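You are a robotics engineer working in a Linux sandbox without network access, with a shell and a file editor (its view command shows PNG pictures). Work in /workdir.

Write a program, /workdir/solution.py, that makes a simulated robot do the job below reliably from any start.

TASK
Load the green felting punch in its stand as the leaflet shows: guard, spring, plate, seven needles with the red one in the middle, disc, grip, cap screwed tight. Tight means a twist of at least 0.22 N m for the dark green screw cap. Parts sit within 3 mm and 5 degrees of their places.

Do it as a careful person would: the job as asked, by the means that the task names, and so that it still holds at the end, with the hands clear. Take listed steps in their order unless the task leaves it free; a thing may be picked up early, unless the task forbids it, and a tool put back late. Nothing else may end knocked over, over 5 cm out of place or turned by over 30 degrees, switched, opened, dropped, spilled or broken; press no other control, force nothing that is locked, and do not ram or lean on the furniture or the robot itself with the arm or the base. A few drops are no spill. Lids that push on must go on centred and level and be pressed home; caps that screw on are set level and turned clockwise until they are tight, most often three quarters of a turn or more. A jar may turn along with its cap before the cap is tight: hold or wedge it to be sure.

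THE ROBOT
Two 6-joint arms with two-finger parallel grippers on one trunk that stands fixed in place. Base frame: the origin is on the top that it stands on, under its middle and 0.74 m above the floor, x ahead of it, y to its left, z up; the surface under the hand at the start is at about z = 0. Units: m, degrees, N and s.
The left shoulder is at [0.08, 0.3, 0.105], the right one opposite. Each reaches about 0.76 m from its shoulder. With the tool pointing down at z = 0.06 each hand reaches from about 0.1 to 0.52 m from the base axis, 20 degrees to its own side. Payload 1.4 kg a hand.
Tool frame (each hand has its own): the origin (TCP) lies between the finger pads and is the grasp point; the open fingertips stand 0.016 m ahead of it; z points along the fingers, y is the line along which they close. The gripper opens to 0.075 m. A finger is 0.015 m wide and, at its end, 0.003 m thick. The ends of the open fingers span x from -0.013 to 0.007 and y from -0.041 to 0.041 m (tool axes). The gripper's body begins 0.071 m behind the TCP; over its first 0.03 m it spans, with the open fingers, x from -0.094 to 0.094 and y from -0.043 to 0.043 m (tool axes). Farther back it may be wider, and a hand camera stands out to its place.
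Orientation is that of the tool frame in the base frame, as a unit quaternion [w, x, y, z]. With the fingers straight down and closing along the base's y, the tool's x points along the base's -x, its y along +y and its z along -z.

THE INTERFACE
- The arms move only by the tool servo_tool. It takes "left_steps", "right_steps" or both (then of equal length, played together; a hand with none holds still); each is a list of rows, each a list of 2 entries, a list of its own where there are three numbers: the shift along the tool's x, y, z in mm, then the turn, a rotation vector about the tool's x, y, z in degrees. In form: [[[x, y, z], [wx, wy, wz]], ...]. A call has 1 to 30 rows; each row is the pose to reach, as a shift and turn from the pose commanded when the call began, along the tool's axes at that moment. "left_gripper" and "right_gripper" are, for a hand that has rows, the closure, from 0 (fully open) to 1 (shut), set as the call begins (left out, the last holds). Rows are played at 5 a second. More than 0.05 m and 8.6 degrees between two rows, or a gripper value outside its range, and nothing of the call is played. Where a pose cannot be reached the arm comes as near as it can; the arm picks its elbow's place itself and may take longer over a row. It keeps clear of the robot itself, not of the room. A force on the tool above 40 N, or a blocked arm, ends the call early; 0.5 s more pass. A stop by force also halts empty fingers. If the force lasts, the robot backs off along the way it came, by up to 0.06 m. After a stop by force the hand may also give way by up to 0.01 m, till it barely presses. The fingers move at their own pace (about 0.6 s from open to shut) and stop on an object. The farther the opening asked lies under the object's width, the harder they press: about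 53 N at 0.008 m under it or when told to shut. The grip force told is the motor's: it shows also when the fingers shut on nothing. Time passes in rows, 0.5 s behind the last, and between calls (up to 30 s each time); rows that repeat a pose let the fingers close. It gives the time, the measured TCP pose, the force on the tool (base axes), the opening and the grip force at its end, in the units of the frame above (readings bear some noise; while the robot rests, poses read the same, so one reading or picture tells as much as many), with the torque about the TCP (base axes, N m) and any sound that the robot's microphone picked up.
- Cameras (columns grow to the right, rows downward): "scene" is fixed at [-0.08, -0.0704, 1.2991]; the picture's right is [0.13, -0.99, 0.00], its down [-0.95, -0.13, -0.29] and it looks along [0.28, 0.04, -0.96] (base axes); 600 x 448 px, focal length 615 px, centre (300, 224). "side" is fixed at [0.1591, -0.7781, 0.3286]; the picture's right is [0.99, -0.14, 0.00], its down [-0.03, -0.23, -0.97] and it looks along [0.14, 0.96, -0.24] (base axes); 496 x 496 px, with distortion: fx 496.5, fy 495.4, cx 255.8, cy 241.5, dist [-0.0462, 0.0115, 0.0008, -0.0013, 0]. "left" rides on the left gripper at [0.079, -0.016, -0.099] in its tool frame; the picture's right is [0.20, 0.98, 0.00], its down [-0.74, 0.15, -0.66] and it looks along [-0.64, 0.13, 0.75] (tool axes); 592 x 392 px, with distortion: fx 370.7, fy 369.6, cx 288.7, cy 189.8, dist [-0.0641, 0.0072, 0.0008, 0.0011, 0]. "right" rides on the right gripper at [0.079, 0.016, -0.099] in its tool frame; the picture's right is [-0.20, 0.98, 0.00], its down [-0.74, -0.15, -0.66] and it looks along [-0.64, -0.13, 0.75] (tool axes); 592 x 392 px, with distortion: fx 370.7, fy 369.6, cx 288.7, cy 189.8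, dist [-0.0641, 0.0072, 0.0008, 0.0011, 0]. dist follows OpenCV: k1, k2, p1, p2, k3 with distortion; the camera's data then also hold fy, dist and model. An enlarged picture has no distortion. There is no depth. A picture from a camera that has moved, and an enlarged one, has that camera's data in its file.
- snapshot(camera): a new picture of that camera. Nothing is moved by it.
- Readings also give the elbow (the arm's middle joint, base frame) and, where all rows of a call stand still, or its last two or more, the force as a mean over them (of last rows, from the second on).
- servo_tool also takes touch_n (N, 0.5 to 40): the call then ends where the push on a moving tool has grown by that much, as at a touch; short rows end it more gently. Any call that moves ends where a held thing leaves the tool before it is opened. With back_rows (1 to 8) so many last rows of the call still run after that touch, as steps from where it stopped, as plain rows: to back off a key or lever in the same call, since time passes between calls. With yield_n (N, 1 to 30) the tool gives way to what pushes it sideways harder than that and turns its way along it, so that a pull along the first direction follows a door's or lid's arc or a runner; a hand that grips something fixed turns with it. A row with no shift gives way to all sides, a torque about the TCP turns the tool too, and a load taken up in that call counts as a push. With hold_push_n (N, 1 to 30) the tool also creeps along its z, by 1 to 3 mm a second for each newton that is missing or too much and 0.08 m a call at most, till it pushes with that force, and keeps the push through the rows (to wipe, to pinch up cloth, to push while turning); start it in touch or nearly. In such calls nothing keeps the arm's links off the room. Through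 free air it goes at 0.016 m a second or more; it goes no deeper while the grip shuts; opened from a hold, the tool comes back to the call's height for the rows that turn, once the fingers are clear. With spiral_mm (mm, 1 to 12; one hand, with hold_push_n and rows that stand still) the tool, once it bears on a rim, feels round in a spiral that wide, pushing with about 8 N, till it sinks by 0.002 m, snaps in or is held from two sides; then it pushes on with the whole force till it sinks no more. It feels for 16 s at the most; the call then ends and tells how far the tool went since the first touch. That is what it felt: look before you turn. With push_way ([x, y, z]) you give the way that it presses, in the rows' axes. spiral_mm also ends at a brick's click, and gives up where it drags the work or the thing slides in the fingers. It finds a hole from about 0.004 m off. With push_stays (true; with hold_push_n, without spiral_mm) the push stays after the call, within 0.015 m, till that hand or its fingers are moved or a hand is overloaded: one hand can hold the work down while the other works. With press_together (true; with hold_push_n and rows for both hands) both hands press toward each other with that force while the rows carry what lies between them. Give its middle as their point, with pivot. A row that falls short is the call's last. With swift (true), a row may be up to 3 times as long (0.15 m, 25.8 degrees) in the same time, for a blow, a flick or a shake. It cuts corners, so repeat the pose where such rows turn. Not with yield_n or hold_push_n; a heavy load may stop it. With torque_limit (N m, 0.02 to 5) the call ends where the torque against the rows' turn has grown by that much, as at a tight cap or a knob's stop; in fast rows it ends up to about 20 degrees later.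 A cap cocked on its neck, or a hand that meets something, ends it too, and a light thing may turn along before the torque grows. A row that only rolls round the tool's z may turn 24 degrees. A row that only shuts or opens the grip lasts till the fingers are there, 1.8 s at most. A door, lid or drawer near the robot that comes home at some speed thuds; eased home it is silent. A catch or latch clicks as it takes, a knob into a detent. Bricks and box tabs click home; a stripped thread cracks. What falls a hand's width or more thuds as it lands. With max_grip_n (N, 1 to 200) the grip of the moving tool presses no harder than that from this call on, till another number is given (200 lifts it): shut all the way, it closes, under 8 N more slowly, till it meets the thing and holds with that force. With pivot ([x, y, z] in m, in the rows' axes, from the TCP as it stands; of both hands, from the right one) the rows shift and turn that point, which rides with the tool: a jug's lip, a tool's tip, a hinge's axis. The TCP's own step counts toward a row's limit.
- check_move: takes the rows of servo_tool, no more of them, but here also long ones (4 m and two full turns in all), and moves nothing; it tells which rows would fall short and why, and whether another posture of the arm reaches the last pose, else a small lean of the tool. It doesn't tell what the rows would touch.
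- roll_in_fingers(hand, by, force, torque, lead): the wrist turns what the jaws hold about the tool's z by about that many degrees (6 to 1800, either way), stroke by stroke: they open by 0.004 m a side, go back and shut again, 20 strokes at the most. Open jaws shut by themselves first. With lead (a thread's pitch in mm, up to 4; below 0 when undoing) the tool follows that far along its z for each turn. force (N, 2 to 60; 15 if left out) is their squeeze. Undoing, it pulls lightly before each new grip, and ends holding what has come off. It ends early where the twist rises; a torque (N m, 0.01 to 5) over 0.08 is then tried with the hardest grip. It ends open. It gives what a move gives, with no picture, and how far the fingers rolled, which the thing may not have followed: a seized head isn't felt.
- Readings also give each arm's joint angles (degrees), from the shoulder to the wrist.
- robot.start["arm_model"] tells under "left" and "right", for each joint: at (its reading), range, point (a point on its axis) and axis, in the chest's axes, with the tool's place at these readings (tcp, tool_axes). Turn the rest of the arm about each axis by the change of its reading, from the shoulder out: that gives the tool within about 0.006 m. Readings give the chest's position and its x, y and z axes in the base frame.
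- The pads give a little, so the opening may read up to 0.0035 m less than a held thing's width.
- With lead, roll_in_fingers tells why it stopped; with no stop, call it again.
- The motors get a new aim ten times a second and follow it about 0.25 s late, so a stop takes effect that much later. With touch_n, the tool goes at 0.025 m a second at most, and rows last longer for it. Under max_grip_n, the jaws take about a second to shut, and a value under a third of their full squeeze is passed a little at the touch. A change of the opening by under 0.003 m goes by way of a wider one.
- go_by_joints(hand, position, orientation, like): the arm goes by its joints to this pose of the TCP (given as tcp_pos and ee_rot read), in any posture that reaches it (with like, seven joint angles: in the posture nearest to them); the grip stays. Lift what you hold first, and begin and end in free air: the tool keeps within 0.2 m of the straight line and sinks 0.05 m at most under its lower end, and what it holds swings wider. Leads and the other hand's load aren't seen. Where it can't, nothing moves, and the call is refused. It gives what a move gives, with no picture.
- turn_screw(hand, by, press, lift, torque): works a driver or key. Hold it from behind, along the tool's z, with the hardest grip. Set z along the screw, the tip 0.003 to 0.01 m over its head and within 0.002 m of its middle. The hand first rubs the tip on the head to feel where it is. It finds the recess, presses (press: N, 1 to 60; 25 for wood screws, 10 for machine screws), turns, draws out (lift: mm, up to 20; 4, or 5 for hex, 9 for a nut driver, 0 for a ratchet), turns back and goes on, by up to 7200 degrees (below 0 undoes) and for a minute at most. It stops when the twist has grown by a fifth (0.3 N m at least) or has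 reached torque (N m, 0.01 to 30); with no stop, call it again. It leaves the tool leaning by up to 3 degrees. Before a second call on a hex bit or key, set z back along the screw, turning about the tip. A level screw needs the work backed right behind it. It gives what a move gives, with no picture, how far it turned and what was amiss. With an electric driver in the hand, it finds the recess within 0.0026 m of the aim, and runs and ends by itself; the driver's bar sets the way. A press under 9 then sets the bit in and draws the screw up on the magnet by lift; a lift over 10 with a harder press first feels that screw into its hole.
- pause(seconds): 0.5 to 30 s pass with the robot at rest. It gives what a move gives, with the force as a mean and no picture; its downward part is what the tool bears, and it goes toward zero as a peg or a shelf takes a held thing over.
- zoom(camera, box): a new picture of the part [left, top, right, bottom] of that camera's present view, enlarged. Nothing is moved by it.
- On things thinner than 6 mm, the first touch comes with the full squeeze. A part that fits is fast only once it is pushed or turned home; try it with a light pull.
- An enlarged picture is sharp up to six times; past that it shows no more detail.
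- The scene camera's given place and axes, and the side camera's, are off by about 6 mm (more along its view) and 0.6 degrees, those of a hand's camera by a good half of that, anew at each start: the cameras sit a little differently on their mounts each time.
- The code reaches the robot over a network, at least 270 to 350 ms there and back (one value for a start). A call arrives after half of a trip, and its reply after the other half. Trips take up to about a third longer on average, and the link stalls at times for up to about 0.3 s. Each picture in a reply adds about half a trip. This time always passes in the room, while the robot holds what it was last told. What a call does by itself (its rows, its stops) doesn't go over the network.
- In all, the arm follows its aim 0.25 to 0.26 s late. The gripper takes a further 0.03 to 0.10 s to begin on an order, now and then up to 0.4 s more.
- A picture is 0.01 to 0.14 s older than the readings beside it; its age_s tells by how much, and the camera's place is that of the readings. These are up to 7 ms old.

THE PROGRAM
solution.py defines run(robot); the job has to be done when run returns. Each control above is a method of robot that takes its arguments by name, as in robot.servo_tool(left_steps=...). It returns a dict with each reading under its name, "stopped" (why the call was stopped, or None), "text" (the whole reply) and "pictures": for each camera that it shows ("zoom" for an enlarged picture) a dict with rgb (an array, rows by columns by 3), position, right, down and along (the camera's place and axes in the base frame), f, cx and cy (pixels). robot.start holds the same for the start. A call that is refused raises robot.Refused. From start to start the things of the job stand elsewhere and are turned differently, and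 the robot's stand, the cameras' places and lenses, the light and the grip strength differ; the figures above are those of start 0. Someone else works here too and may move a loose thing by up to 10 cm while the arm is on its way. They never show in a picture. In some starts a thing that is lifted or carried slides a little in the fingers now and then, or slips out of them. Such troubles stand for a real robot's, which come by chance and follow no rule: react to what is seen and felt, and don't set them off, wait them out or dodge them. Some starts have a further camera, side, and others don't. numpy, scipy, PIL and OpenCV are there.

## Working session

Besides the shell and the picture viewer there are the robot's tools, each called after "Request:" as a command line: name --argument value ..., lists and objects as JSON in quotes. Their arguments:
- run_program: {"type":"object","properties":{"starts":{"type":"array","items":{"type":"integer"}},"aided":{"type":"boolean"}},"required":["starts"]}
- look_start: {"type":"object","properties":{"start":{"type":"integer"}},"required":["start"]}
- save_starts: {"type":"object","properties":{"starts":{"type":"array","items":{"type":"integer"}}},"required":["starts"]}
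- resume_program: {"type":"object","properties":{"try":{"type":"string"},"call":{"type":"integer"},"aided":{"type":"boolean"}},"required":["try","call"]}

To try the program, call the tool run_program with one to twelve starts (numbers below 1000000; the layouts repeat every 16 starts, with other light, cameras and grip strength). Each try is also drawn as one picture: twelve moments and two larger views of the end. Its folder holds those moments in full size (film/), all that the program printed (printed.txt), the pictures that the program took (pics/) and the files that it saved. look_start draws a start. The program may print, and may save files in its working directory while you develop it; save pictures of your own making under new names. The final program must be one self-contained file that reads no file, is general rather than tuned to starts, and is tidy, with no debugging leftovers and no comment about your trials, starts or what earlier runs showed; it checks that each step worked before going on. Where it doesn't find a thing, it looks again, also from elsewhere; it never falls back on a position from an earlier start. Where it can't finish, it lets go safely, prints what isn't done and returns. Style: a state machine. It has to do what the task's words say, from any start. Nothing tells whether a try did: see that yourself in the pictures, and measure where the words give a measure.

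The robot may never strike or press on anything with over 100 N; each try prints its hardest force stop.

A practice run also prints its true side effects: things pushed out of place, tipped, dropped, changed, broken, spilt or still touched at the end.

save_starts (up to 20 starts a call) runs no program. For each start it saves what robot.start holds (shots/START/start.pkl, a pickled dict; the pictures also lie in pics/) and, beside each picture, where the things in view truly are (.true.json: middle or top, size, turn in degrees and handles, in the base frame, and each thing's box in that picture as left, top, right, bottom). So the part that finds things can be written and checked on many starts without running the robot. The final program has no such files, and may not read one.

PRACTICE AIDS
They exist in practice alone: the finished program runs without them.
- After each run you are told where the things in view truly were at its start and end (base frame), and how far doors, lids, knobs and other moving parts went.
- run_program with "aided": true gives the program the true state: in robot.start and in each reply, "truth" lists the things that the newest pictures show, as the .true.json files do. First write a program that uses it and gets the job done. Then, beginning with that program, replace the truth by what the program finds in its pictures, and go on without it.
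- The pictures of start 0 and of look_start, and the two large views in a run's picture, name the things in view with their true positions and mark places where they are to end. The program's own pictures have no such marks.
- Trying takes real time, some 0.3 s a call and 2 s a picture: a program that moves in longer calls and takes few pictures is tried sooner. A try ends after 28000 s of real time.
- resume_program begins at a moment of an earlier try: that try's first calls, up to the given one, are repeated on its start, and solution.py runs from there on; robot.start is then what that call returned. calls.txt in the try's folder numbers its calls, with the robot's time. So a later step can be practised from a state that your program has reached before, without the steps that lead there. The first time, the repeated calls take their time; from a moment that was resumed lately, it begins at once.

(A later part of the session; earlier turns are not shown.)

```bash
cd /workdir && cat src/scene.py src/shapes.py src/dev.py src/head.py
```

```text
TABLE = np.mgrid[-80:531:10, -420:441:10, 0:1].reshape(3, -1).T


class Plan:
    """What a view shows of a level over the table, as if from straight above: rows along x, a pixel a mm."""

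    def __init__(self, view, height, cast):
        level = TABLE + UP * height
        seen = level[view.shows(view.project(level))]
        self.corner, far = seen.min(0), seen.max(0)
        grid = np.moveaxis(np.mgrid[:far[0] - self.corner[0] + 1, :far[1] - self.corner[1] + 1, :1][..., 0], 0, -1)
        self.rgb = view.sample(view.project(grid + self.corner))
        self.tone = tones(self.rgb) - cast

    def peaks(self, scores, count):
        """The highest local maxima of a map, as (score, point)."""
        cells = np.argwhere(scores == cv2.dilate(scores, np.ones((21, 21))))
        cells = cells[np.argsort(-scores[tuple(cells.T)])[:count]]
        return [(scores[x, y], self.corner + [x, y, 0]) for x, y in cells]

    def ring(self, centre, inner, outer):
        """The tones between two radii round a point."""
        points = join([circle(radius, 0, 60) for radius in np.linspace(inner, outer, 4)])[0] + centre - self.corner
        cells = np.clip(np.round(points[:, :2]).astype(int), 0, np.array(self.tone.shape[:2]) - 1)
        return self.tone[tuple(cells.T)]

    def match(self, image, pattern, reach, yaws):
        """The upright pose at which pattern(x, y) lies best on a map, and how well."""
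        grid, found = np.mgrid[-reach:reach + 1, -reach:reach + 1], []
        for yaw in yaws:
            kernel = pattern(*np.tensordot(upright([0, 0, 0], -yaw)[:2, :2], grid, 1)).astype(np.float32)
            scores = cv2.filter2D(image, -1, kernel / kernel[kernel > 0].sum(), borderType=cv2.BORDER_CONSTANT)
            found += [(score, upright(point * [1, 1, 0], yaw)) for score, point in self.peaks(scores, 1)]
        return max(found, key=lambda item: item[0])[::-1]


def tones(rgb):
    """Lightness, redness and blueness, on a logarithmic scale."""
    return np.log(rgb + 12) @ np.array([[1, 3, 0], [1, -3, -3], [1, 0, 3]], np.float32) / 3


def colour_cast(views):
    """The tint that a camera gives to the grey table."""
    pixels = [view.project(TABLE) for view in views]
    table = np.vstack([tones(view.sample(at))[view.shows(at)] for view, at in zip(views, pixels)])
    return np.median(table, 0) * np.float32([0, 1, 1])


@dataclass(frozen=True)
class Top:
    """How a round part looks from above."""

    height: float
    radii: tuple    # of the edges of its top
    rim: tuple      # the radii between which it is judged
    looks: tuple    # lightness against the table, redness, blueness and speckle of the rim, lightness of the middle
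    leeway: tuple

    def candidates(self, view, cast):
        """The places that the part may have in a view, as (score, point)."""
        plan = Plan(view, self.height, cast)
        points, tangents = join([circle(radius, 0) for radius in self.radii])
        kernel = np.zeros((61, 61, 2), np.float32)
        np.add.at(kernel, tuple(np.round(points[:, :2] + 30).astype(int).T), doubled(tangents[:, :2] * [-1, 1]))
        field = edge_field(plan.rgb, 0.7)
        roundness = sum(cv2.filter2D(field[..., k], -1, kernel[..., k]) for k in range(2)) / len(points)
        for score, centre in plan.peaks(roundness, 12):
            rim, table = plan.ring(centre, *self.rim), np.median(plan.ring(centre, 28, 40)[:, 0])
            speckle = np.abs(rim[3:, 0] - rim[:-3, 0]).mean()
            looks = np.r_[np.median(rim, 0) - [table, 0, 0], speckle, np.median(plan.ring(centre, 3, 9)[:, 0]) - table]
            record("top", score=score, centre=centre, looks=looks)  #dev
            yield score - 0.13 * np.linalg.norm((looks - self.looks) / self.leeway), centre * [1, 1, 0]


TOPS = {
    "barrel": Top(92, (19.8, 17.5), (18.2, 19.2), (0.15, -0.22, -0.18, 0.1, -0.7), (0.25, 0.05, 0.05, 0.06, 0.4)),
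    "guard": Top(35, (17, 13.2), (14.3, 15.9), (0.25, -0.01, 0, 0.02, -0.1), (0.08, 0.04, 0.04, 0.025, 0.18)),
    "spring": Top(16, (16.5, 14.9), (14.5, 16.9), (-0.2, 0.01, 0.01, 0.13, -0.25), (0.12, 0.04, 0.04, 0.04, 0.12)),
    "plate": Top(25, (19.6, 17), (13, 18.5), (0.32, 0.04, -0.04, 0.05, 0.44), (0.12, 0.04, 0.04, 0.03, 0.12)),
    "disc": Top(10, (16.4,), (9, 13), (-0.87, 0.03, 0, 0.02, -0.85), (0.17, 0.05, 0.05, 0.025, 0.17)),
    "grip": Top(20, (24.8, 21.3), (22.4, 23.8), (-0.06, 0.54, -0.64, 0.05, -0.4), (0.25, 0.12, 0.18, 0.08, 0.3)),
    "cap": Top(38, (24.5,), (14, 22), (-0.5, -0.57, -0.3, 0.07, -0.48), (0.25, 0.15, 0.07, 0.06, 0.3))}


def find_round(names, views):
    """The poses that round parts may have in the views of one camera, as (name, pose), the likeliest first."""
    cast = colour_cast(views)
    found = [(score, name, upright(point)) for name in names for view in views
             for score, point in TOPS[name].candidates(view, cast) if score > 0.3]
    note("found", *(f"{n} {s:.2f} {T[0, 3]:.0f},{T[1, 3]:.0f};" for s, n, T in sorted(found, key=lambda item: -item[0])))  #dev
    return [item[1:] for item in sorted(found, key=lambda item: -item[0])]


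def find_rack(view):
    """The rough pose of the rack: a long strip of wood with bare table round it."""
    plan = Plan(view, 25, colour_cast([view]))
    wood = np.clip((plan.tone[..., 1] - plan.tone[..., 2]) / 0.2 - 1, 0, 1)
    T, score = plan.match(wood, lambda x, y: 1.5 * oblong(x, y, (25, 110)) - 0.5 * oblong(x, y, (45, 135)),
                          145, range(-90, 90, 3))
    note("found rack", score)  #dev
    return T if score > 0.55 else None


def find_leaflet(view):
    """The pose of the leaflet's lower edge, with x pointing toward its back."""
    plan = Plan(view, 0, colour_cast([view]))
    white = plan.tone[..., 0] - np.abs(plan.tone[..., 1] - plan.tone[..., 2])
    step = np.clip(white - np.roll(white, 7, axis=0), 0, 0.25) / 0.25
    step[:250] = 0
    T, score = plan.match(step, lambda x, y: 1.0 * oblong(x - 3, y, (2, 210)), 215, np.arange(-45, 45, 0.75))
    note("found leaflet", score)  #dev
    return T if score > 0.35 else None


def bare_spots(view):
    """The points of the table round which a view shows nothing coloured."""
    plan = Plan(view, 0, colour_cast([view]))
    coloured = cv2.dilate(np.abs(cv2.blur(plan.tone[..., 1], (9, 9))), np.ones((91, 91))) > 0.1
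    return np.argwhere(~coloured[::20, ::20]) * 20 + plan.corner[:2]


def standing(view, T, height):
    """The pose on the table of a thing seen at T, going by the line of sight to a height on it."""
    return upright(view.on_level(view.project(apply(T, UP * height)), height) * [1, 1, 0], bearing(T[:2, 0]))


def find_standing(view, shapes, T, spins):
    """The exact pose of shapes that stand together on the table near T, or None."""
    group = Group([(shape, np.eye(4)) for shape in shapes])
    T, support = find(view, group, T, shift=30, tilt=0.01, spin=90, span=10, depths=(-24, 0, 24), spins=spins)
    note("standing", T[:3, 3], bearing(T[:2, 0]), support); show("standing", [view], [(group, T)])  #dev
    return standing(view, T, 50) if support > 0.4 else None


def hexagon(across_flats, height):
    corners = circle(across_flats / np.sqrt(3), height, 6)[0]
    return [line(corners[i - 1], corners[i], 10) for i in range(6)]


def coil(turns):
    heights = np.interp(turns, [0, 1, 5, 6], [0.6, 1.8, 22.2, 23.4])
    return np.c_[15.7 * np.cos(2 * np.pi * turns), 15.7 * np.sin(2 * np.pi * turns), heights]


HOLES = np.vstack([[0, 0, 20.0], circle(9.0, 20.0, 6)[0]])
TURNS = np.linspace(0, 6, 200)

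BARREL = Turned(
    [(15, 48), (23, 48), (23, 60), (20.5, 60), (20.5, 89), (19.4, 92), (18.3, 92), (17.5, 91), (17.5, 51), (15, 51)],
    [circle(19.4, 92), circle(18.3, 92), circle(17.5, 91), *(circle(20.3, z, 48) for z in (89, 86, 83)),
     *hexagon(46, 60)],
    [((20.5, 60), (20.5, 80), 14)])
GUARD = Turned(
    [(13.2, 0), (14, 0), (15, 1.4), (15, 32), (17, 32), (17, 35), (13.2, 35)],
    [circle(17, 35), circle(13.2, 35), circle(17, 32), circle(13.2, 32), circle(15, 1.4)],
    [((15, 2), (15, 32), 22)])
SPRING = Wire(coil(TURNS), unit(coil(TURNS + 0.001) - coil(TURNS - 0.001)), 0.55)
PLATE = Turned(
    [(0, 0), (15.6, 0), (17.1, 1.5), (17.1, 12), (19.6, 12), (19.6, 25), (17.5, 25), (16.8, 24), (16.8, 20), (0, 20)],
    [circle(19.6, 25), circle(17.5, 25), circle(19.6, 12), circle(17.1, 1.5), *(circle(2.6, 20, 16, h) for h in HOLES)],
    [((19.6, 12), (19.6, 25), 10), ((17.1, 2), (17.1, 12), 8)])
DISC = Turned(
    [(0, 0), (15.4, 0), (16.4, 1), (16.4, 13), (15.4, 14), (0, 14)],
    [circle(15.4, 14), circle(16.4, 13), circle(16.4, 1)],
    [((16.4, 1), (16.4, 13), 10)])
GRIP = Turned(
    [(20.9, 1), (21.9, 0), (24.4, 0), (25.2, 1), (25.2, 19), (24.4, 20), (21.9, 20), (20.9, 19)],
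    [circle(24.4, 20), circle(21.9, 20), circle(20.9, 19), circle(25.2, 1), circle(20.9, 1)],
    [((25.2, 1), (25.2, 19), 12)])
RIBS = [line(*apply(upright([0, 0, 0], turn + aside), [(radius, 0, 3), (radius, 0, 35.5)]), 5)
        for turn in np.arange(16) * 22.5 for radius, aside in ((24.5, -2.25), (25.2, 0), (24.5, 2.25))]
CAP = Domed(24.5, 43.7, 6.7, [circle(24.3, 0, 120), *RIBS], [((24.5, 2), (24.5, 36), 12)])
PLAIN_CAP = Domed(24.5, 43.7, 6.7, [circle(24.3, 0, 120)], [((24.5, 2), (24.5, 36), 12)])
STAND = Box((35.4, 43.8), 48, 56, bore=20)
STAND_FOOT = Box((39.6, 61.8), 0, 8)
RACK = Box((14.1, 108.1), 6, 46)
RACK_FOOT = Box((24.2, 111.9), 0, 6)
SLOTS = np.array([(0.0, y, 8.0) for y in range(-90, 91, 30)])
EMPTY_SLOT = Turned([(0, 30), (1, 30), (1, 37), (0, 37)], [circle(1.05, 38, 24)], [((1, 30), (1, 37), 1)])
HEAD = circle(0.8, 78, 8)[0]
PAINT = 59.0


def needle_radius(height):
    return np.interp(height, [36.6, 44.7, PAINT - 0.1, PAINT], [0.55, 0.9, 0.9, 1.02])


NEEDLE = Wire(*line((0, 0, 0), (0, 0, 79), 40), needle_radius(np.linspace(1, 78, 40)))


def trace_needle(view, T, heights, span, swing):
    """The plane through the camera that holds the needle seen near T, and how clearly it shows.

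    Its stretch between the heights is sought span mm aside at the upper end, turned by up to swing degrees.
    """
    step = 0.1
    axis = apply(T, np.outer(heights, UP))
    side = unit(np.cross(T[:3, 2], axis[-1] - view.eye))
    slopes = np.outer(np.tan(np.radians(np.arange(-swing, swing + 0.1, 0.2))), heights[-1] - heights)
    half = int((span + slopes.max() + 2) / step)
    pixels = view.project(axis[:, None] + side * step * np.arange(-half, half + 1)[:, None])
    strip = view.sample(pixels)
    slope = np.sqrt((np.gradient(strip, step, axis=1) ** 2).mean(2)) * view.shows(pixels)
    edge = slope / (slope + 25)
    ridge = np.array([np.sqrt(np.roll(row, k) * np.roll(row, -k))
                      for row, k in zip(edge, np.round(needle_radius(heights) / step).astype(int))])
    trials = slopes[:, None] + np.arange(-span, span + step / 2, step)[:, None]
    cells = np.arange(len(heights)), half + np.round(trials / step).astype(int)
    painted = np.clip(warmth(strip), 0, 0.6) * (heights > PAINT)[:, None]
    best = np.unravel_index((ridge + painted)[cells].sum(2).argmax(), trials.shape[:2])
    ends = (axis + side * trials[best][:, None])[[0, -1]] - view.eye
    return unit(np.cross(*ends)), float(ridge[cells][best].mean())


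def needle_colours(view, T, heights):
    """The colours along the side of a needle that faces the camera."""
    near = unit(apply(inv(T), view.eye) * [1, 1, 0])
    return view.sample(view.project(apply(T, np.outer(heights, UP) + near)))


def find_needle(views, T, low, high, span=5.0, swing=12.0):
    """The pose of a needle near T whose stretch from low to high is in sight, and its support in each view."""
    planes, support = zip(*(trace_needle(view, T, np.arange(low, high), span, swing) for view in views))
    planes, ends = np.array(planes), apply(T, [[0, 0, 0], [0, 0, high]])
    for end in ends:
        aside = [plane @ (view.eye - end) for plane, view in zip(planes, views)]
        end += T[:3, :2] @ np.linalg.lstsq(planes @ T[:3, :2], aside, rcond=0.1)[0]
    T = pose(rot(np.cross(T[:3, 2], unit(ends[1] - ends[0]))) @ T[:3, :3], ends[0])
    heights = np.arange(PAINT - 22, high + 2, 0.25)
    paint = np.mean([np.clip(warmth(needle_colours(view, T, heights)), 0, 0.6) for view in views], 0)
    rise = np.correlate(paint, np.r_[-np.ones(12), 0, np.ones(12)] / 12, "valid")
    if rise.max() < 0.08:
        return T, [0.0] * len(views)
    return T @ upright(UP * (heights[12 + rise.argmax()] - PAINT)), list(support)


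import os, pickle, time, json
np.set_printoptions(precision=2, suppress=True, linewidth=190)
DEV = dict(calls=[], records=[], n=0, time=0, truth={}, log=None, dir='dbg')
def note(*a):
    if DEV['log'] is None: DEV['log'] = open('notes.txt', 'w')
    print(f"[{DEV['n']}]", *[round(float(x), 2) if isinstance(x, (float, np.floating)) else x for x in a], file=DEV['log'], flush=True)
def record(kind, **k): DEV['records'].append(dict(k, kind=kind, n=DEV['n']))
def show(tag, views, items=(), others=()):
    os.makedirs(DEV['dir'], exist_ok=True); ims = []
    record('show', tag=tag, views=[v.T for v in views], poses=[T for _, T in items])
    for view in views:
        im = np.ascontiguousarray(view.rgb[:, :, ::-1]).copy()
        for k, (sh, T) in enumerate(items):
            p, t = visible_outline(view, sh, T, [o for o in list(items) + list(others) if o[0] is not sh])
            for u in view.project(apply(T, p)): cv2.circle(im, tuple(np.round(u * 16).astype(int)), 10, [(255, 0, 255), (0, 255, 255), (255, 128, 0)][k % 3], -1, cv2.LINE_AA, 4)
        ims.append(im[::-1, ::-1] if view.T[2, 1] > 0 else im)
    h = max(i.shape[0] for i in ims)
    cv2.imwrite(f"{DEV['dir']}/{DEV['n']:04d}_{tag.replace(' ', '_')}.jpg", np.hstack([np.pad(i, ((0, h - i.shape[0]), (0, 0), (0, 0))) for i in ims]), [cv2.IMWRITE_JPEG_QUALITY, 92])
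NAMES = dict(barrel='green punch barrel', rack='beech needle rack', leaflet='punch leaflet', guard='clear guard tube', spring='guard spring', plate='white needle plate', disc='black pressure disc', grip='orange grip ring', cap='dark green screw cap')
def true_place(part, job):
    for t in DEV.get('last', {}).get('truth', []):
        if t['name'] == NAMES['barrel']: DEV['off'] = job.places['barrel'][:3, 3] - np.array(t['centre']) * [1000, 1000, 0]
    tr = DEV.get('last', {}).get('truth', []); c = (job.goal(0) if job.part else job.places['barrel'])[:3, 3] - DEV.get('off', 0)
    ts = [t for t in tr if t['name'] == NAMES.get(part.name) or (part.shape is NEEDLE and 'needle' in t['name'] and t['name'] not in NAMES.values() and np.linalg.norm(np.array(t['centre'][:2]) * 1000 - c[:2]) < 5)]
    return ' '.join(f"TRUE {np.round(np.array(t['centre'][:2]) * 1000 - c[:2])} t{t.get('tilt')} z{t.get('foot_top_z')}" for t in ts)
RESUME, STOP = None, None
def _plain(o): return {k: v for k, v in o.__dict__.items() if k not in ('rig', 'arm', 'kin', 'robot', 'arms')}
def checkpoint(job):
    note('STATE', job.state, job.part.name if job.part else '', 't', DEV['time'])
    os.makedirs('state', exist_ok=True)
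    pickle.dump(dict(job=_plain(job), arm=job.arm and job.arm.side, arms=[_plain(a) for a in job.rig.arms], n=DEV['n']), open(f"state/{DEV['n']}.pkl", 'wb'))
    return STOP and STOP(job)
def resumed(job, robot):
    if RESUME:
        d = pickle.load(open(f'/workdir/runs/{RESUME[0]}/state/{RESUME[1]}.pkl', 'rb')); job.__dict__.update(d['job']); DEV['n'] = d['n']
        for a, x in zip(job.rig.arms, d['arms']):
            a.__dict__.update(x)
            if a.side == d['arm']: job.arm = a
    return job
class Recorder:
    def __init__(s, robot):
        s.r, s.start, s.Refused = robot, robot.start, robot.Refused
        if RESUME: s.start = pickle.load(open(f'/workdir/runs/{RESUME[0]}/calls.pkl', 'rb'))
        s.file = open('calls.pkl', 'wb'); pickle.dump(s.start, s.file)
    def __getattr__(s, name):
        def call(**k):
            try: r = getattr(s.r, name)(**k)
            except s.Refused as e:
                pickle.dump((name, k, str(e)), s.file); note('REFUSED', name, e); raise
            DEV['n'] += 1; DEV['time'] = r.get('time', DEV['time']); DEV['last'] = r
            for l in r.get('text', '').split('\n'):
                if 'sound' in l or 'heard' in l: note('SOUND', l)
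            keep = dict(r, pictures={c: dict(p, rgb=cv2.imencode('.png', p['rgb'])[1]) for c, p in r.get('pictures', {}).items()})
            keep['n'] = DEV['n']; pickle.dump((name, k, keep), s.file); s.file.flush()
            return r
        return call
_run = run
def run(robot):
    t = time.time()
    try: _run(Recorder(robot))
    except Exception:
        import traceback; note('CRASH', traceback.format_exc()); print('CRASH, see notes.txt')
    finally:
        pickle.dump(DEV['records'], open('records.pkl', 'wb')); note('real', time.time() - t, 'cpu', time.process_time())
"""Load the felting punch in its stand and screw its cap tight.

The scene camera finds the parts. One hand fits each of them while both hand cameras measure it against the barrel,
as the arms' own readings are too rough for that. Job is the state machine; lengths are in mm, angles in degrees,
and poses are 4 x 4 matrices in the base frame.
"""
```

```bash
cd /workdir && cat src/arm.py; sed -n 610,622p src/job.py
```

```text
class Arm:
    """One arm: its readings, the command that its motors hold, and what is known of its errors."""

    PLAY = np.array([0.13, 0.02, 0.02, 0.02, 0.10, 0.12])
    LAG = np.array([[0.33, 0.95, 1.05, 0.8, 0.6, 0.56], [0.33, 0.72, 0.65, 0.7, 0.6, 0.56]])
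    KICK = np.array([[0.45, 1.3, 1.1, 1.1, 0.7, 0.7], [0.45, 1.0, 0.8, 1.0, 0.7, 0.7]])
    ERROR_SPREAD = np.array([2.5, 2.5, 2.5, 2.5, 2.5, 4.0, 18.0, 18.0, 6.0, 0.3])

    def __init__(self, side, start):
        self.side = side
        self.kin = Kinematics(start["arm_model"][side], np.round(start["chest position"], 3))
        self.q = np.array(start[f"{side}_joint angles"])[Kinematics.JOINTS]
        self.slack = np.zeros(6)
        self.read(start)
        self.command = self.q.copy()
        self.lag, self.kick = self.LAG.copy(), self.KICK.copy()
        self.errors = np.zeros(len(self.ERROR_SPREAD))
        self.sightings = []
        self.told_mount = inv(self.kin.forward(self.q)) @ camera_pose(start["pictures"][side])
        self.mount = self.told_mount
        self.load = np.zeros((0, 4))
        outward = np.sign(self.kin.base[1])
        self.palm = np.vstack([CAMERA * [1, -outward, 1, 1], PALM])
        self.rest = self.kin.inverse(pose(hand_axes(outward * 35, 30), [270, outward * 445, 250]))

    def read(self, reply):
        """Take in what the motors tell; the links follow them with some play."""
        w, x, y, z = reply[f"{self.side}_ee_rot"]
        axes = Rotation.from_quat([x, y, z, w]).as_matrix()
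        q = self.kin.inverse(pose(axes, np.array(reply[f"{self.side}_tcp_pos"]) * 1000))
        self.q, self.slack = q, np.clip(self.slack - (q - self.q), -self.PLAY, self.PLAY)
        self.opening = reply[f"{self.side}_gripper_width"] * 1000
        self.force = np.array(reply[f"{self.side}_wrist_force"])
        self.moment = np.array(reply[f"{self.side}_moment"])

    def offsets(self, q, errors=None):
        """True minus told joint angles: fixed offsets, and a shoulder that sags as it leans out."""
        errors = self.errors if errors is None else errors
        return errors[:6] + np.array([0, errors[9] * q[1] / 30, 0, 0, 0, 0])

    def tool(self, q=None, errors=None):
        """The true tool pose for told joint angles."""
        q = self.q + self.slack if q is None else q
        errors = self.errors if errors is None else errors
        return shifted(self.kin.forward(q + self.offsets(q, errors)), errors[6:9])

    def solve(self, T):
        """The told joint angles for a true tool pose."""
        q = self.kin.inverse(shifted(T, -self.errors[6:9]))
        return q - self.offsets(q - self.offsets(q))

    def jacobian(self, point):
        """Motion of a point (mm) and turn of the tool (degrees) per degree of each joint."""
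        J = self.kin.jacobian(self.q + self.offsets(self.q), point - self.errors[6:9])
        return np.vstack([np.radians(J[:3]), J[3:]])

    def strain(self, q):
        """How much each joint's friction grows with the load on it."""
        return np.array([1, max(1 + 0.018 * q[1], 0.35), 1, 1, 1, 1])

    def lead(self, path):
        """Commands that run ahead of a path as far as friction holds each joint back, and the joints' last ways."""
        way, mark, commands = np.zeros(6), self.q + self.slack, []
        for q in path:
            turned = np.abs(q - mark) > 0.03
            way, mark = np.where(turned, np.sign(q - mark), way), np.where(turned, q, mark)
            lead = np.where(way > 0, self.lag[1], self.lag[0]) * self.strain(q) + self.PLAY
            commands.append(q + np.where(way == 0, -self.slack, way * lead))
        return commands, way

    def rows(self, commands):
        """Joint commands as steps of the tool; their turns run on evenly past half a turn."""
        rows, turn = [], np.zeros(3)
        for q in commands:
            T = inv(self.kin.forward(self.command)) @ self.kin.forward(q)
            short = np.degrees(rotvec(T[:3, :3]))
            long = short * (1 - 360 / max(np.linalg.norm(short), 1e-30))
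            turn = min(short, long, key=lambda way: np.linalg.norm(way - turn))
            rows.append([T[:3, 3].tolist(), turn.tolist()])
        return rows

    def learn(self, seen, known, height, doubt=0.0, spin=1e3):
        """Refine the arm's errors: the hand's camera has seen a thing whose pose is known within doubt mm."""
        tool = self.tool()
        seen, known = seen @ upright(UP * height), known @ upright(UP * height)
        ray = unit(seen[:3, 3] - (tool @ self.mount)[:3, 3])
        spread = 0.2 * np.eye(3) + 0.8 * np.outer(ray, ray) + doubt**2 * np.diag([1, 1, 0])
        weights = np.linalg.inv(np.linalg.cholesky(spread)), 1 / np.radians([0.8, 0.8, spin])
        self.sightings.append((self.q + self.slack, inv(tool) @ seen, known, *weights))
        self.errors = least_squares(self.misfit, self.errors, x_scale=self.ERROR_SPREAD, max_nfev=8).x

    def misfit(self, errors):
        terms = [errors / self.ERROR_SPREAD]
        for q, in_hand, known, shift_weight, turn_weight in self.sightings:
            T = self.tool(q, errors) @ in_hand
            miss = np.r_[shift_weight @ (T - known)[:3, 3], turn_weight * rotvec(T[:3, :3] @ known[:3, :3].T)]
            terms.append(miss / (1 + miss**2 / 9) ** 0.25)
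        return np.concatenate(terms)

    def hand(self, T, opening=None):
        """Balls (x, y, z, radius) that fill the hand and its load."""
        fingers = FINGER + [0, (self.opening if opening is None else opening) / 2, 0, 0]
        balls = np.vstack([self.palm, fingers, fingers * [1, -1, 1, 1], self.load])
        return np.c_[apply(T, balls[:, :3]), balls[:, 3]]

    def limbs(self, q, errors):
        """Balls that fill the arm from its foot to its wrist."""
        links = self.kin.links(q + self.offsets(q, errors))
        return np.array([[*apply(links[k], self.kin.points[k] + at) + errors[6:9], radius] for k, at, radius in LIMBS])


FINGER = np.array([(3, 1.5, 14, 2.5), (-4, 1.5, 14, 2.5), (2, 2.5, 4, 4), (-7, 2.5, 4, 4), (-17, 2.5, -2, 4),
                   (1, 4, -10, 5), (-12, 4, -12, 5), (-26, 4, -14, 5), (-2, 8, -30, 8), (-20, 8, -30, 8),
                   (-38, 7, -32, 8), (-5, 10, -55, 11), (-30, 10, -55, 11), (-55, 9, -55, 11)])
CAMERA = np.array([(75, 17, -104, 20), (77, 19, -124, 20)])
PALM = np.array([(45, 0, -113, 17), (10, 0, -117, 13), (-44, 0, -120, 32), (-44, 0, -165, 32),
                 *((x, y, -82, 18) for x in (-10, -44, -78) for y in (-28, 0, 28)), (-82, 0, -105, 18)])
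LIMBS = [(0, (0, 0, -40), 39), (0, (10, 0, 15), 44), *((1, (0, 0, z), 40) for z in (0, 50, 100, 150, 200)),
         (2, (0, 0, 0), 55), *((2, (x, 0, 60), 38) for x in (20, 70, 120, 170)), (3, (0, 0, 0), 48),
         (4, (0, 0, 60), 42)]
UPPER_LIMBS = 8


class Block:
    """An obstacle: an upright prism whose plan is a rectangle (half sides) grown by a radius."""

    def __init__(self, T, half, radius, height):
        self.back, self.half, self.radius, self.height = inv(T), np.array(half), radius, height

    def clearance(self, balls):
        p = apply(self.back, balls[:, :3])
        outside = np.abs(p[:, :2]) - self.half
        beside = np.linalg.norm(np.maximum(outside, 0), axis=1) + np.minimum(outside.max(1), 0) - self.radius
        above = p[:, 2] - self.height
        distance = np.hypot(np.maximum(beside, 0), np.maximum(above, 0)) + np.minimum(np.maximum(beside, above), 0)
        return (distance - balls[:, 3]).min()


def gap(balls, others):
    return (cdist(balls[:, :3], others[:, :3]) - balls[:, 3:] - others[:, 3]).min()


class Trouble(Exception):
    """A step did not go as planned."""


class Rig:
    """Moves the arms against their joints' friction, round obstacles, and takes pictures."""

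    SUBSETS = [list(c) for n in range(1, 7) for c in itertools.combinations(range(6), n)]
    SCATTER = 0.08
    KICK_GAIN = 0.35

    def __init__(self, robot):
        self.robot = robot
        self.lenses = robot.start["pictures"]
        self.arms = [Arm(side, robot.start) for side in ("left", "right")]

    def other(self, arm):
        return self.arms[arm is self.arms[0]]

    def play(self, arm, commands, **options):
        """Play joint commands, one a row. Returns why the call was stopped, if it was."""
        rows = []
        for before, q in zip([arm.command, *commands], commands):
            distance, angle = apart(arm.kin.forward(before), arm.kin.forward(q))
            rows += list(np.linspace(before, q, int(max(distance / 45, angle / 8)) + 2)[1:])
        for first in range(0, len(rows), 30):
            part = rows[first:first + 30]
            reply = self.robot.servo_tool(**{f"{arm.side}_steps": arm.rows(part)}, **options)
            arm.command = part[-1]
            for each in self.arms:
                each.read(reply)
            if reply["stopped"] or "out of reach" in reply["text"]:
                note("STOP", [l for l in reply["text"].split("\n") if not l.startswith(("left_", "right_", "chest", "time", "left j", "right j"))])  #dev
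                arm.command = arm.q
                self.take_hold(arm)
                return reply["stopped"] or "out of reach"
        return None

    def take_hold(self, arm):
        """Set the command to the reading: rows count from it, and it is lost after a stop and drifts with use."""
        q, told = arm.q, arm.kin.forward(arm.q)
        x, y, z, w = Rotation.from_matrix(told[:3, :3]).as_quat()
        with contextlib.suppress(self.robot.Refused):
            arm.read(self.robot.go_by_joints(hand=arm.side, position=(told[:3, 3] / 1000).tolist(),
                                             orientation=[w, x, y, z]))
            arm.command = q

    def follow(self, arm, path, wait=1, free=True, **options):
        """Lead the joints along a path, and learn from a free move how far they trail."""
        before, (commands, way) = arm.q, arm.lead(path)
        stopped = self.play(arm, commands + commands[-1:] * wait, **options)
        record("follow", side=arm.side, before=before, path=path, way=way, command=arm.command, q=arm.q, slack=arm.slack, free=free, stopped=stopped, wait=wait)  #dev
        if stopped and free:
            raise Trouble(f"the {arm.side} arm was stopped: {stopped}")
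        cell = (way > 0).astype(int), np.arange(6)
        behind = np.clip(way * (arm.command - arm.q) / arm.strain(arm.q), 0.4 * arm.LAG[cell], 1.7 * arm.LAG[cell])
        arm.lag[cell] += 0.25 * (behind - arm.lag[cell]) * (way * (arm.q - before) > 0.6) * free
        return stopped

    def line(self, arm, goal, pace=12.0, **options):
        """Move the tool straight to a pose, by pace mm a row at most."""
        start = arm.tool()
        distance, angle = apart(start, goal)
        count = int(max(distance / pace, angle / 5)) + 1
        step = np.r_[(goal - start)[:3, 3], rotvec(goal[:3, :3] @ start[:3, :3].T)]
        shares = np.r_[0.3, np.arange(1, count), count - 0.3, count] / count if count > 1 else [1.0]
        path = [arm.solve(moved(start, step * share, start[:3, 3])) for share in shares]
        if min(arm.kin.margin(q) for q in path) < 1:
            raise Trouble(f"a pose is beyond the {arm.side} arm's reach")
        return self.follow(arm, path, **options)

    def nudge(self, arm, step):
        """Turn joints by small angles; a steady push would stick and then jump, so the least get a short kick."""
        before, way = arm.q, np.sign(step)
        cell = (way > 0).astype(int), np.arange(6)
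        travel = way * (step + arm.slack + way * arm.PLAY)
        kicked = (way != 0) & (travel < 0.7)
        push = before + way * (travel + arm.lag[cell] * arm.strain(before))
        kick = before + way * (travel / self.KICK_GAIN + arm.kick[cell] * arm.strain(before))
        if stopped := self.play(arm, [np.where(kicked, kick, push), np.where(kicked, before, push)]):
            raise Trouble(f"the {arm.side} arm was stopped: {stopped}")
        gone = way * (arm.q - before)
        record("pulse", side=arm.side, amp=kick - before, kicked=kicked, travel=travel, gone=gone, d=arm.q - before)  #dev
        change = np.where(gone < 0.03, 0.25, np.clip(0.3 * (travel - gone) / self.KICK_GAIN, -0.3, 0.3))
        arm.kick[cell] = np.clip(arm.kick[cell] + change * kicked, 0.3 * arm.KICK[cell], 1.8 * arm.KICK[cell])

    def trim(self, arm, goal, point, within=0.4, turned=(1.3, 1.3, 9.0), tries=8):
        """Close in on a pose with as few joints as will do, as each that moves adds its own scatter."""
        for left in range(tries, 0, -1):
            now = arm.tool()
            turn = np.degrees(rotvec(goal[:3, :3] @ now[:3, :3].T))
            askew = np.linalg.norm(turn / turned) > 1 and left > 3
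            weights = np.r_[1, 1, 0.2, (2.0 if askew else 0.45) / np.array(turned)]
            miss = np.r_[apply(goal, point) - apply(now, point), turn] * weights
            if np.linalg.norm(miss[:2]) < within and np.abs(miss[2:]).max() < max(within / 2, 0.45):
                break
            J, options = arm.jacobian(apply(now, point)) * weights[:, None], []
            for joints in self.SUBSETS:
                A = J[:, joints]
                angles = np.linalg.solve(A.T @ A + 0.002 * np.diag((A**2).sum(0)), A.T @ miss)
                scatter = np.hypot(self.SCATTER, 0.15 * np.minimum(np.abs(angles), 1))
                options.append((((A @ angles - miss) ** 2).sum() + ((A * scatter) ** 2).sum(), angles @ np.eye(6)[joints]))
            step = min(options, key=lambda option: option[0])[1]
            note("   trim", miss / weights, step)  #dev
            self.nudge(arm, step)

    def room(self, arm, q, blocks, opening=None, other=None):
        """Free space round an arm in a posture, less the wider berth that the robot gives itself."""
        moving = np.vstack([arm.hand(arm.tool(q), opening), arm.limbs(q, arm.errors)[3:]])
        own = gap(arm.hand(arm.kin.forward(q), opening), arm.limbs(q, 0 * arm.errors)[:UPPER_LIMBS])
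        other = self.bulk(self.other(arm)) if other is None else other
        return min(own - 8, gap(moving, other) - 15, 10 * (arm.kin.margin(q) - 2.5),
                   *(block.clearance(moving) for block in blocks))

    def bulk(self, arm, q=None):
        q = arm.q if q is None else q
        return np.vstack([arm.hand(arm.tool(q)), arm.limbs(q, arm.errors)])

    def legs(self, arm, stations):
        """Rows that ease from posture to posture."""
        path = []
        for a, b in zip(stations, stations[1:]):
            poses = [arm.kin.forward(q) for q in np.linspace(a, b, 5)]
            distance, angle = np.sum([apart(A, B) for A, B in zip(poses, poses[1:])], 0)
            count = int(max(distance / 36, angle / 6.5)) + 1
            path += [a + (b - a) * share for share in np.r_[np.arange(count) + 0.5, count] / count if distance > 0.5]
        return path

    def allowed(self, arm, path):
        """Whether the robot finds every posture of a path in reach and clear of itself."""
        picked = arm.lead(path)[0][::-(len(path) // 30 + 1)][::-1]
        try:
            return "short" not in self.robot.check_move(**{f"{arm.side}_steps": arm.rows(picked)})["text"]
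        except self.robot.Refused:
            return False

    def route(self, arm, goal, blocks):
        """A clear path to a posture: straight in joint space, or with the shoulder drawn back on the way."""
        start, other = arm.q + arm.slack, self.bulk(self.other(arm))
        ends = [(arm.tool(q)[:3, 3], self.room(arm, q, blocks, other=other)) for q in (start, goal)]

        def clear(q):
            point = arm.tool(q)[:3, 3]
            wanted = min(15, *(room - 2 + 0.1 * np.linalg.norm(point - end) for end, room in ends))
            return self.room(arm, q, blocks, other=other) >= wanted

        def detours(q):
            tucked = np.r_[q[0], arm.rest[1:]]
            lifted = [q - [0, lift, 0, 0, 0, 0] for lift in (8, 18, 30)]
            over = arm.solve(raised(arm.tool(q), 70))
            return [[], [over], *([p] for p in lifted), [tucked], [over, tucked], [lifted[1], tucked]]

        plans = [[start, *out, *back[::-1], goal] for out in detours(start) for back in detours(goal)]
        refusals = 0
        for plan in sorted(plans, key=lambda plan: np.abs(np.diff(plan, axis=0)).max(1).sum() + 3 * len(plan)):
            path = self.legs(arm, plan)
            between = [(a + b) / 2 for a, b in zip(path, path[1:])]
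            if refusals < 5 and all(map(clear, path + between)):
                if not path or self.allowed(arm, path):
                    return path
                refusals += 1
        return None

    def try_travel(self, arm, goal, blocks):
        """Go to a posture if there is a way; the other arm makes room if it has to."""
        path, other = self.route(arm, goal, blocks), self.other(arm)
        if path is None and (aside := self.route(other, other.rest, blocks)):
            self.follow(other, aside)
            path = self.route(arm, goal, blocks)
        if path:
            self.follow(arm, path, wait=2)
            self.take_hold(arm)
        return path is not None

    def travel(self, arm, goal, blocks):
        if not self.try_travel(arm, goal, blocks):
            raise Trouble(f"the {arm.side} arm has no clear way")

    def grip(self, arm, opening, force=200.0):
        """Set the jaws to an opening (mm), squeezing no harder than a force."""
        closure = float(np.clip(1 - opening / 75, 0, 1))
        self.play(arm, [arm.q] * 2, **{f"{arm.side}_gripper": closure}, max_grip_n=force)

    def zoom(self, camera, T, point, radius):
        """An enlarged picture that shows a ball round a point, for a camera that stands at T."""
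        lens = self.lenses[camera]
        size = np.array(lens["rgb"].shape[1::-1])
        p = apply(inv(T), point)
        half = size / 2 * np.clip(2 * lens["f"] * radius / p[2] / size.min(), 1 / 6, 1)
        middle = np.clip([lens["cx"], lens["cy"]] + lens["f"] * p[:2] / p[2], half, size - half)
        box = [int(round(edge)) for edge in (*(middle - half), *(middle + half))]
        return View(self.robot.zoom(camera=camera, box=box)["pictures"]["zoom"])

    def look(self, arm, point, radius):
        """A hand camera's view of a point, placed where the camera truly is."""
        view = self.zoom(arm.side, arm.tool() @ arm.mount, point, radius)
        view.T = arm.tool() @ arm.mount
        return view

    def vantage(self, arm, targets, cost, blocks, other, berth=18.0, extent=30.0):
        """The posture of least cost(bearing, elevation, distance) whose camera has a free view of some points."""
        options, target = [], np.mean(targets, 0)
        for toward, elevation, swerve, lean in itertools.product(
                range(-150, 151, 10), range(12, 75, 8), (-30, -15, 0, 15, 30), range(-8, 61, 8)):
            ray = np.r_[np.cos(np.radians([toward, toward - 90])) * np.cos(np.radians(elevation)),
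                        -np.sin(np.radians(elevation))]
            axes = hand_axes(toward + swerve, lean)
            x, y, z = ray @ axes @ arm.mount[:3, :3]
            if abs(x) < 0.5 * z and abs(y) < 0.3 * z:
                options += [(cost(toward, elevation, distance) + 0.5 * abs(x), ray, axes, distance)
                            for distance in (150, 180, 215, 250, 290, 340)]
        best = 6.0, None
        for _, ray, axes, distance in sorted(options, key=lambda option: option[0]):
            q = arm.solve(pose(axes, target - ray * distance - axes @ arm.mount[:3, 3]))
            if arm.kin.margin(q) > 5 and all(self.sees(arm, q, point, extent, other) for point in targets):
                room = self.room(arm, q, blocks, other=other)
                if room > berth:
                    return q
                best = (room + 2, q) if room > best[0] else best
        if best[1] is None:
            raise Trouble(f"the {arm.side} camera has no place to look from")
        note("tight vantage", *best)  #dev
        return best[1]

    def sees(self, arm, q, target, extent, other):
        """Whether a target is well within a hand camera's picture, hidden neither by its fingers nor by the other arm."""
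        T = arm.tool(q)
        x, y, z = apply(inv(T @ arm.mount), target)
        sight = np.linspace([*(T @ arm.mount)[:3, 3], 0], [*target, extent], 24)[5:]
        far = other[np.linalg.norm(other[:, :3] - target, axis=1) > 70]
        return abs(x) < 0.6 * z and abs(y) < 0.35 * z and gap(sight, np.vstack([arm.hand(T)[4:], far])) > 0
    def measure(self):
        """See where the held part is. Returns its pose."""
        arm, part, shape = self.arm, self.part, self.part.shape
        if not self.holding():
            raise Trouble(f"the {part.name} has slipped out of the hand")
        guess = arm.tool() @ self.held
        top = apply(guess, [0, 0, shape.high - (part.bite if shape is NEEDLE else 0)])[2]
        views = self.barrel_views(70, top, [(shape, guess)])
        guess = arm.tool() @ self.held
        others = [(self.stack(), self.places["barrel"]), (Jaws(arm.opening if part.inside else part.width), arm.tool())]
        if shape is NEEDLE:
            T, support = find_needle(views, guess, max(2, 106 - guess[2, 3]), shape.high - part.bite - 1)
        else:
```

```bash
cd /workdir && cat an_spot2.py | head -60; cat tr.sh n.sh; ls runs | tail -30; cat src/kin.py | sed -n 95,156p
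```

```text
from an_spot import *
for run in ('036_start93','036_start86','036_start88'):
    job=survey_of(run); s,C=calls(run); R=recs(run); ref=dict(job.places); out=[]
    for r in R:
        if r['kind']=='show' and r['tag']=='search':
            (v,),_=shown(run,r['n'],C,R)
            for name in ('cap','rack','plate','spring','guard'):
                job.places={k:T for k,T in ref.items() if k!=name}; job.spot(v,[v],lambda T,r:v)
                if name in job.places and name in ref and (e:=np.linalg.norm((job.places[name]-ref[name])[:2,3]))>20: out.append((r['n'],name,round(e)))
    print(run,set(NAMES)-set(ref),out)
#!/bin/bash
for d in runs/$1_start*; do echo "${d##*start} $(tail -1 $d/notes.txt | cut -d' ' -f3) $(grep "TROUBLE\|SOUND" $d/notes.txt | head -${2:-3} | sed 's/TROUBLE //' | cut -c1-110 | tr '\n' ' ')"; done
#!/bin/bash
# n.sh run from to [pattern to drop]
awk -v a=$2 -v b=$3 '{n=substr($1,2,length($1)-2)+0; if(n>=a&&n<=b)print}' runs/$1/notes.txt | grep -v "${4:-trim\|register\|choose}" | sed -E 's/ +/ /g; s/\[ /[/g; s/ \]/]/g' | cut -c1-${5:-170}
044_start107
045_start107
046_start107
047_start107
048_start107
049_start100
049_start101
049_start102
049_start103
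049_start104
049_start105
049_start106
049_start107
049_start92
049_start96
049_start97
049_start98
050_start102
051_start108
051_start109
051_start110
051_start111
051_start112
051_start113
051_start114
051_start115
051_start116
051_start117
051_start119
051_start120
        axes = Rotation.from_matrix(np.array(model["tool_axes"]).T).as_matrix()
        self.tool = pose(axes, (np.array(model["tcp"]) + chest) * 1000)
        links = self.links(self.STRAIGHT)
        self.points = np.array([apply(T, p) for T, p in zip(links, self.points)])
        self.axes = np.round([T[:3, :3] @ a for T, a in zip(links, self.axes)])
        self.tool = links[-1] @ self.tool
        self.tool[:3, :3] = np.round(self.tool[:3, :3])
        self.zero = self.STRAIGHT
        self.base = self.points[0, :2].copy()
        self.points[:, 1] = self.tool[1, 3] = self.base[1]
        self.points[2, 0] = self.points[1, 0]
        self.points[5, 2] = self.points[4, 2] = self.points[3, 2]

    def links(self, q):
        T, out = np.eye(4), []
        turns = rot(self.axes * np.radians(np.asarray(q) - self.zero)[:, None])
        for R, p in zip(turns, self.points):
            T = T @ pose(R, p - R @ p)
            out.append(T)
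        return out

    def forward(self, q):
        return self.links(q)[-1] @ self.tool

    def jacobian(self, q, point=None):
        """Motion of a point (mm) and turn of the tool (radians) per radian of each joint."""
        links = self.links(q)
        point = (links[-1] @ self.tool)[:3, 3] if point is None else point
        axes = np.array([T[:3, :3] @ a for T, a in zip(links, self.axes)])
        points = np.array([apply(T, p) for T, p in zip(links, self.points)])
        return np.vstack([np.cross(axes, point - points).T, axes.T])

    def inverse(self, T):
        """Joint angles for a tool pose; beyond the arm's length they lie outside the range."""
        shoulder, elbow, wrist, palm = self.points[1:5]
        whole = T @ inv(self.tool)
        centre = apply(whole, palm)
        swing = np.arctan2(centre[1] - self.base[1], centre[0] - self.base[0])
        R = rot(UP * -swing) @ whole[:3, :3]
        pitch = np.arctan2(-R[2, 0], R[0, 0])
        yaw = np.arcsin(np.clip(R[1, 0], -1, 1))
        roll = np.arctan2(-R[1, 2], R[1, 1])
        last = palm[0] - wrist[0]
        out = np.linalg.norm(centre[:2] - self.base) - (shoulder[0] - self.base[0]) - last * np.cos(pitch)
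        rise = centre[2] - shoulder[2] + last * np.sin(pitch)
        upper, fore = np.linalg.norm(elbow - shoulder), np.linalg.norm(wrist - elbow)
        cosine = np.clip((out**2 + rise**2 - upper**2 - fore**2) / (2 * upper * fore), -1, 1)
        bend = np.arccos(cosine)
        lean = np.arctan2(out, rise) - np.arctan2(fore * np.sin(bend), upper + fore * cosine)
        fold = bend - np.arctan2(wrist[0] - elbow[0], wrist[2] - elbow[2])
        angles = np.degrees([swing, lean, fold, pitch - lean - fold, yaw, roll])
        return self.zero + angles * self.axes.sum(axis=1)

    def margin(self, q):
        """Degrees left to the nearest joint stop."""
        return float(np.minimum(q - self.range[:, 0], self.range[:, 1] - q).min())


@functools.cache
def hand_axes(heading, lean):
    """Tool axes with level jaws: the fingers lean from straight down toward a compass heading."""
    return rot(UP * np.radians(heading)) @ rot([0, np.pi - np.radians(lean), 0])
```

```bash
cd /workdir && cat an_spot.py; cat fake.py | head -80; grep -n "grasp plan grip\|TROUBLE\|STOP\|STATE.* grip\|found" runs/039_start99/notes.txt | cut -c1-220 | tail -50
```

```text
from lib import *
import lib
def survey_of(run,quiet=True):
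    f=open(f'/workdir/runs/{run}/calls.pkl','rb'); start=pickle.load(f); P=[]
    for i in range(40):
        c=pickle.load(f)
        if c[0]=='zoom' and c[1]['camera']=='scene': P.append(View(pic(c)))
    class R: pass
    R.start=start; job=Job(R); cl=iter(P[7:]); DEV['log']=open('/dev/null','w') if quiet else sys.stdout
    job.spot(P[6],P[:6],lambda T,r:P[7] if r==90 else P[8]); return job
if __name__=='__main__':
  for d in sorted(glob.glob('runs/02[457]*')):
    run=d[5:]; job=survey_of(run); s=int(run.split('start')[1]); tr=true_xy(s); off=job.places['barrel'][:2,3]-tr['barrel']
    print(run,'missing',set(NAMES)-set(job.places),'far',{k:round(e) for k,T in job.places.items() if k in tr and k!='leaflet' and (e:=np.linalg.norm(T[:2,3]-off-tr[k]))>12})
  run='027_start93'; job=survey_of(run,False); s,C=calls(run); R=recs(run); ims=[]
  for r in R:
    if r['kind']=='show' and r['tag']=='search' and r['n']<90:
        (v,),_=shown(run,r['n'],C,R); job.places.pop('plate',None); job.spot(v,[v],lambda T,r:v); print(r['n'],job.places.get('plate',np.zeros((4,4)))[:2,3]); ims.append(cv2.resize(overlay(v,[(PLATE,upright([4,110,0]))]),None,fx=.66,fy=.66))
  while len(ims)%3: ims.append(ims[0]*0)
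  cv2.imwrite('v/m.jpg',np.vstack([np.hstack(ims[i:i+3]) for i in range(0,len(ims),3)]))
# dry run: ideal kinematic robot, blank pictures, vision stubbed
import sys,pickle,os,json,glob,time
os.makedirs('/tmp/fake'+sys.argv[1],exist_ok=True); src=open('/workdir/solution.py').read(); os.chdir('/tmp/fake'+sys.argv[1])
exec(compile(src,'/workdir/solution.py','exec'))
class Fake:
    class Refused(Exception): pass
    def __init__(s,st):
        s.start=pickle.load(open(f'/workdir/shots/{st}/start.pkl','rb'))
        s.start['truth']=[t for k in (st%16,st%16+16) for f in glob.glob(f'/workdir/shots/{k}/pics/*.true.json') for t in json.load(open(f))['things']]
        if st%16 in(1,13): s.start['truth'].append(dict(name='green punch barrel',centre=[.265,.02,.07] if st==1 else [.215,-.03,.07],yaw=-90))
        s.A={h:Arm(h,s.start) for h in('left','right')}; s.T={h:a.kin.forward(a.q) for h,a in s.A.items()}; s.w={h:.075 for h in s.A}; s.t=0
    def reply(s):
        r=dict(stopped=None,text='',time=s.t,truth=[])
        for h,T in s.T.items():
            x,y,z,w=Rotation.from_matrix(T[:3,:3]).as_quat(); r.update({h+'_ee_rot':[w,x,y,z],h+'_tcp_pos':T[:3,3]/1000,h+'_gripper_width':s.w[h],h+'_wrist_force':[0,0,0],h+'_moment':[0,0,0]})
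        return r
    def servo_tool(s,**k):
        for h in s.T:
            if h+'_steps' in k: a,b=k[h+'_steps'][-1]; s.T[h]=s.T[h]@pose(rot(np.radians(b)),a); s.t+=.9+.2*len(k[h+'_steps'])
            if h+'_gripper' in k: s.w[h]=.075*(1-k[h+'_gripper']) or s.w[h]-.012
        return s.reply()
    def go_by_joints(s,**k): s.t+=1; return s.reply()
    def check_move(s,**k): s.t+=.3; return dict(text='ok')
    def zoom(s,camera,box):
        p=dict(s.start['pictures'][camera]); s.t+=.5
        if camera in s.T: C=s.T[camera]@s.A[camera].told_mount; p.update(position=C[:3,3]/1000,right=C[:3,0],down=C[:3,1],along=C[:3,2])
        return dict(pictures=dict(zoom=p),truth=[])
Arm.LAG=Arm.LAG*0+.06; Arm.PLAY=Arm.PLAY*0
find=lambda v,s,T,*a,**k:(T,.9)
find_in_pair=lambda v,s,T,*a,**k:(T,[.9,.9])
fit=lambda v,s,T,*a,**k:(T,[.9]*len(v))
best_match=lambda v,s,trials,*a,**k:trials[len(trials)//2]
find_needle=lambda v,T,*a,**k:(T,[.9]*len(v))
COL=itertools.cycle([0,0,1,0,0,0,0])
needle_colours=lambda *a:np.array([[200,40,40.] if next(COL) else [200,190,40]])
Part.fills=lambda s,o:True; Job.find_released_needle=lambda s,v:s.goal(23)
show=lambda *a,**k:None
def tp(n):
    t=[t for t in f.start['truth'] if t['name']==NAMES[n]]
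    return upright(np.array(t[0]['centre'])*[1000,1000,0],t[0]['yaw']+90*(n in('barrel','rack','leaflet')))@upright([-97*(n=='leaflet'),0,0]) if t else None
find_leaflet=lambda v:tp('leaflet'); find_rack=lambda v:tp('rack'); find_round=lambda ns,v:[(n,tp(n)) for n in ns]; find_standing=lambda v,s,T,sp:T
bare_spots=lambda v:TABLE[(TABLE[:,:2]%20==0).all(1),:2]
for st in sys.argv[1:]:
    DEV.update(n=0,log=None); t=time.time(); f=Fake(int(st))
    try: run(f)
    except Trouble as e: print('TROUBLE',e)
    print(st,DEV['n'],round(f.t),round(time.time()-t),' '.join(l.split('plan')[1].strip().replace('needle ','n').replace('left ','L').replace('right ','R').replace(', ',',') for l in open('notes.txt') if 'grasp plan' in l),[l for l in open('notes.txt') if 'TROUBLE' in l][:2])
412:[789] grasp plan grip 8.14 right (20, 20, 0)
413:[802] TROUBLE pick no hand can take the grip
414:[802] STATE recover grip t 938.6
415:[803] STATE survey grip t 941.5
416:[813] found leaflet 1.0
417:[813] found
418:[813] found rack 0.94
420:[814] found grip 0.91 22,-162; grip 0.89 22,-162; cap 0.87 195,8; cap 0.83 195,8; cap 0.38 194,7;
421:[814] STATE calibrate grip t 944.5
422:[814] STATE choose grip t 944.5
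423:[814] STATE pick grip t 944.5
424:[814] grasp plan grip 8.19 right (50, 20, 0)
425:[827] grasp plan grip 8.55 left (-130, 30, 0)
426:[836] grasp plan grip 8.69 right (0, 10, 0)
427:[844] STOP ["right hand out of reach, approached as far as the arm can: row 17 (row 17: the arm would meet the robot's body; short by 0.01 m and 1.0 degrees)"]
428:[845] TROUBLE pick the right arm was stopped: out of reach
429:[845] STATE recover grip t 993.7
430:[846] STATE survey grip t 994.9
431:[859] found leaflet 1.0
432:[859] found
433:[859] found rack 0.94
435:[860] found grip 0.91 22,-162; grip 0.89 22,-162; cap 0.86 195,8; cap 0.83 195,8; cap 0.36 194,7;
436:[860] STATE calibrate grip t 1003.5
437:[860] STATE choose grip t 1003.5
438:[860] STATE pick grip t 1003.5
439:[860] grasp plan grip 9.15 right (-10, 20, 0)
440:[914] grasp plan grip 9.54 left (-160, 30, 0)
441:[923] grasp plan grip 9.3 right (-160, 15, 0)
442:[940] grasp plan grip 9.4 right (160, 40, 0)
443:[946] grasp plan grip 9.71 right (150, 10, 0)
444:[952] grasp plan grip 9.73 right (170, 30, 0)
445:[958] grasp plan grip 9.89 right (60, 10, 0)
446:[964] grasp plan grip 10.21 left (-120, 40, 0)
447:[970] TROUBLE pick no hand can take the grip
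448:[970] STATE recover grip t 1100.3
449:[971] STATE survey grip t 1101.9
450:[985] found leaflet 1.0
451:[985] found
452:[985] found rack 0.93
454:[986] found grip 0.91 22,-162; grip 0.89 22,-162; cap 0.86 195,8; cap 0.83 195,8; cap 0.35 194,7;
455:[986] STATE calibrate grip t 1114.7
456:[986] STATE choose grip t 1114.7
457:[986] STATE pick grip t 1114.7
458:[986] grasp plan grip 10.27 right (140, 20, 0)
459:[1038] grasp plan grip 11.21 left (-150, 40, 0)
460:[1048] grasp plan grip 10.36 right (20, 30, 0)
461:[1055] STOP ["right hand out of reach, approached as far as the arm can: row 17 (row 17: the arm would meet the robot's body; short by 0.006 m and 2.0 degrees)"]
462:[1056] TROUBLE pick the right arm was stopped: out of reach
463:[1056] STATE recover grip t 1189.7
464:[1057] STATE clear grip t 1190.9
```

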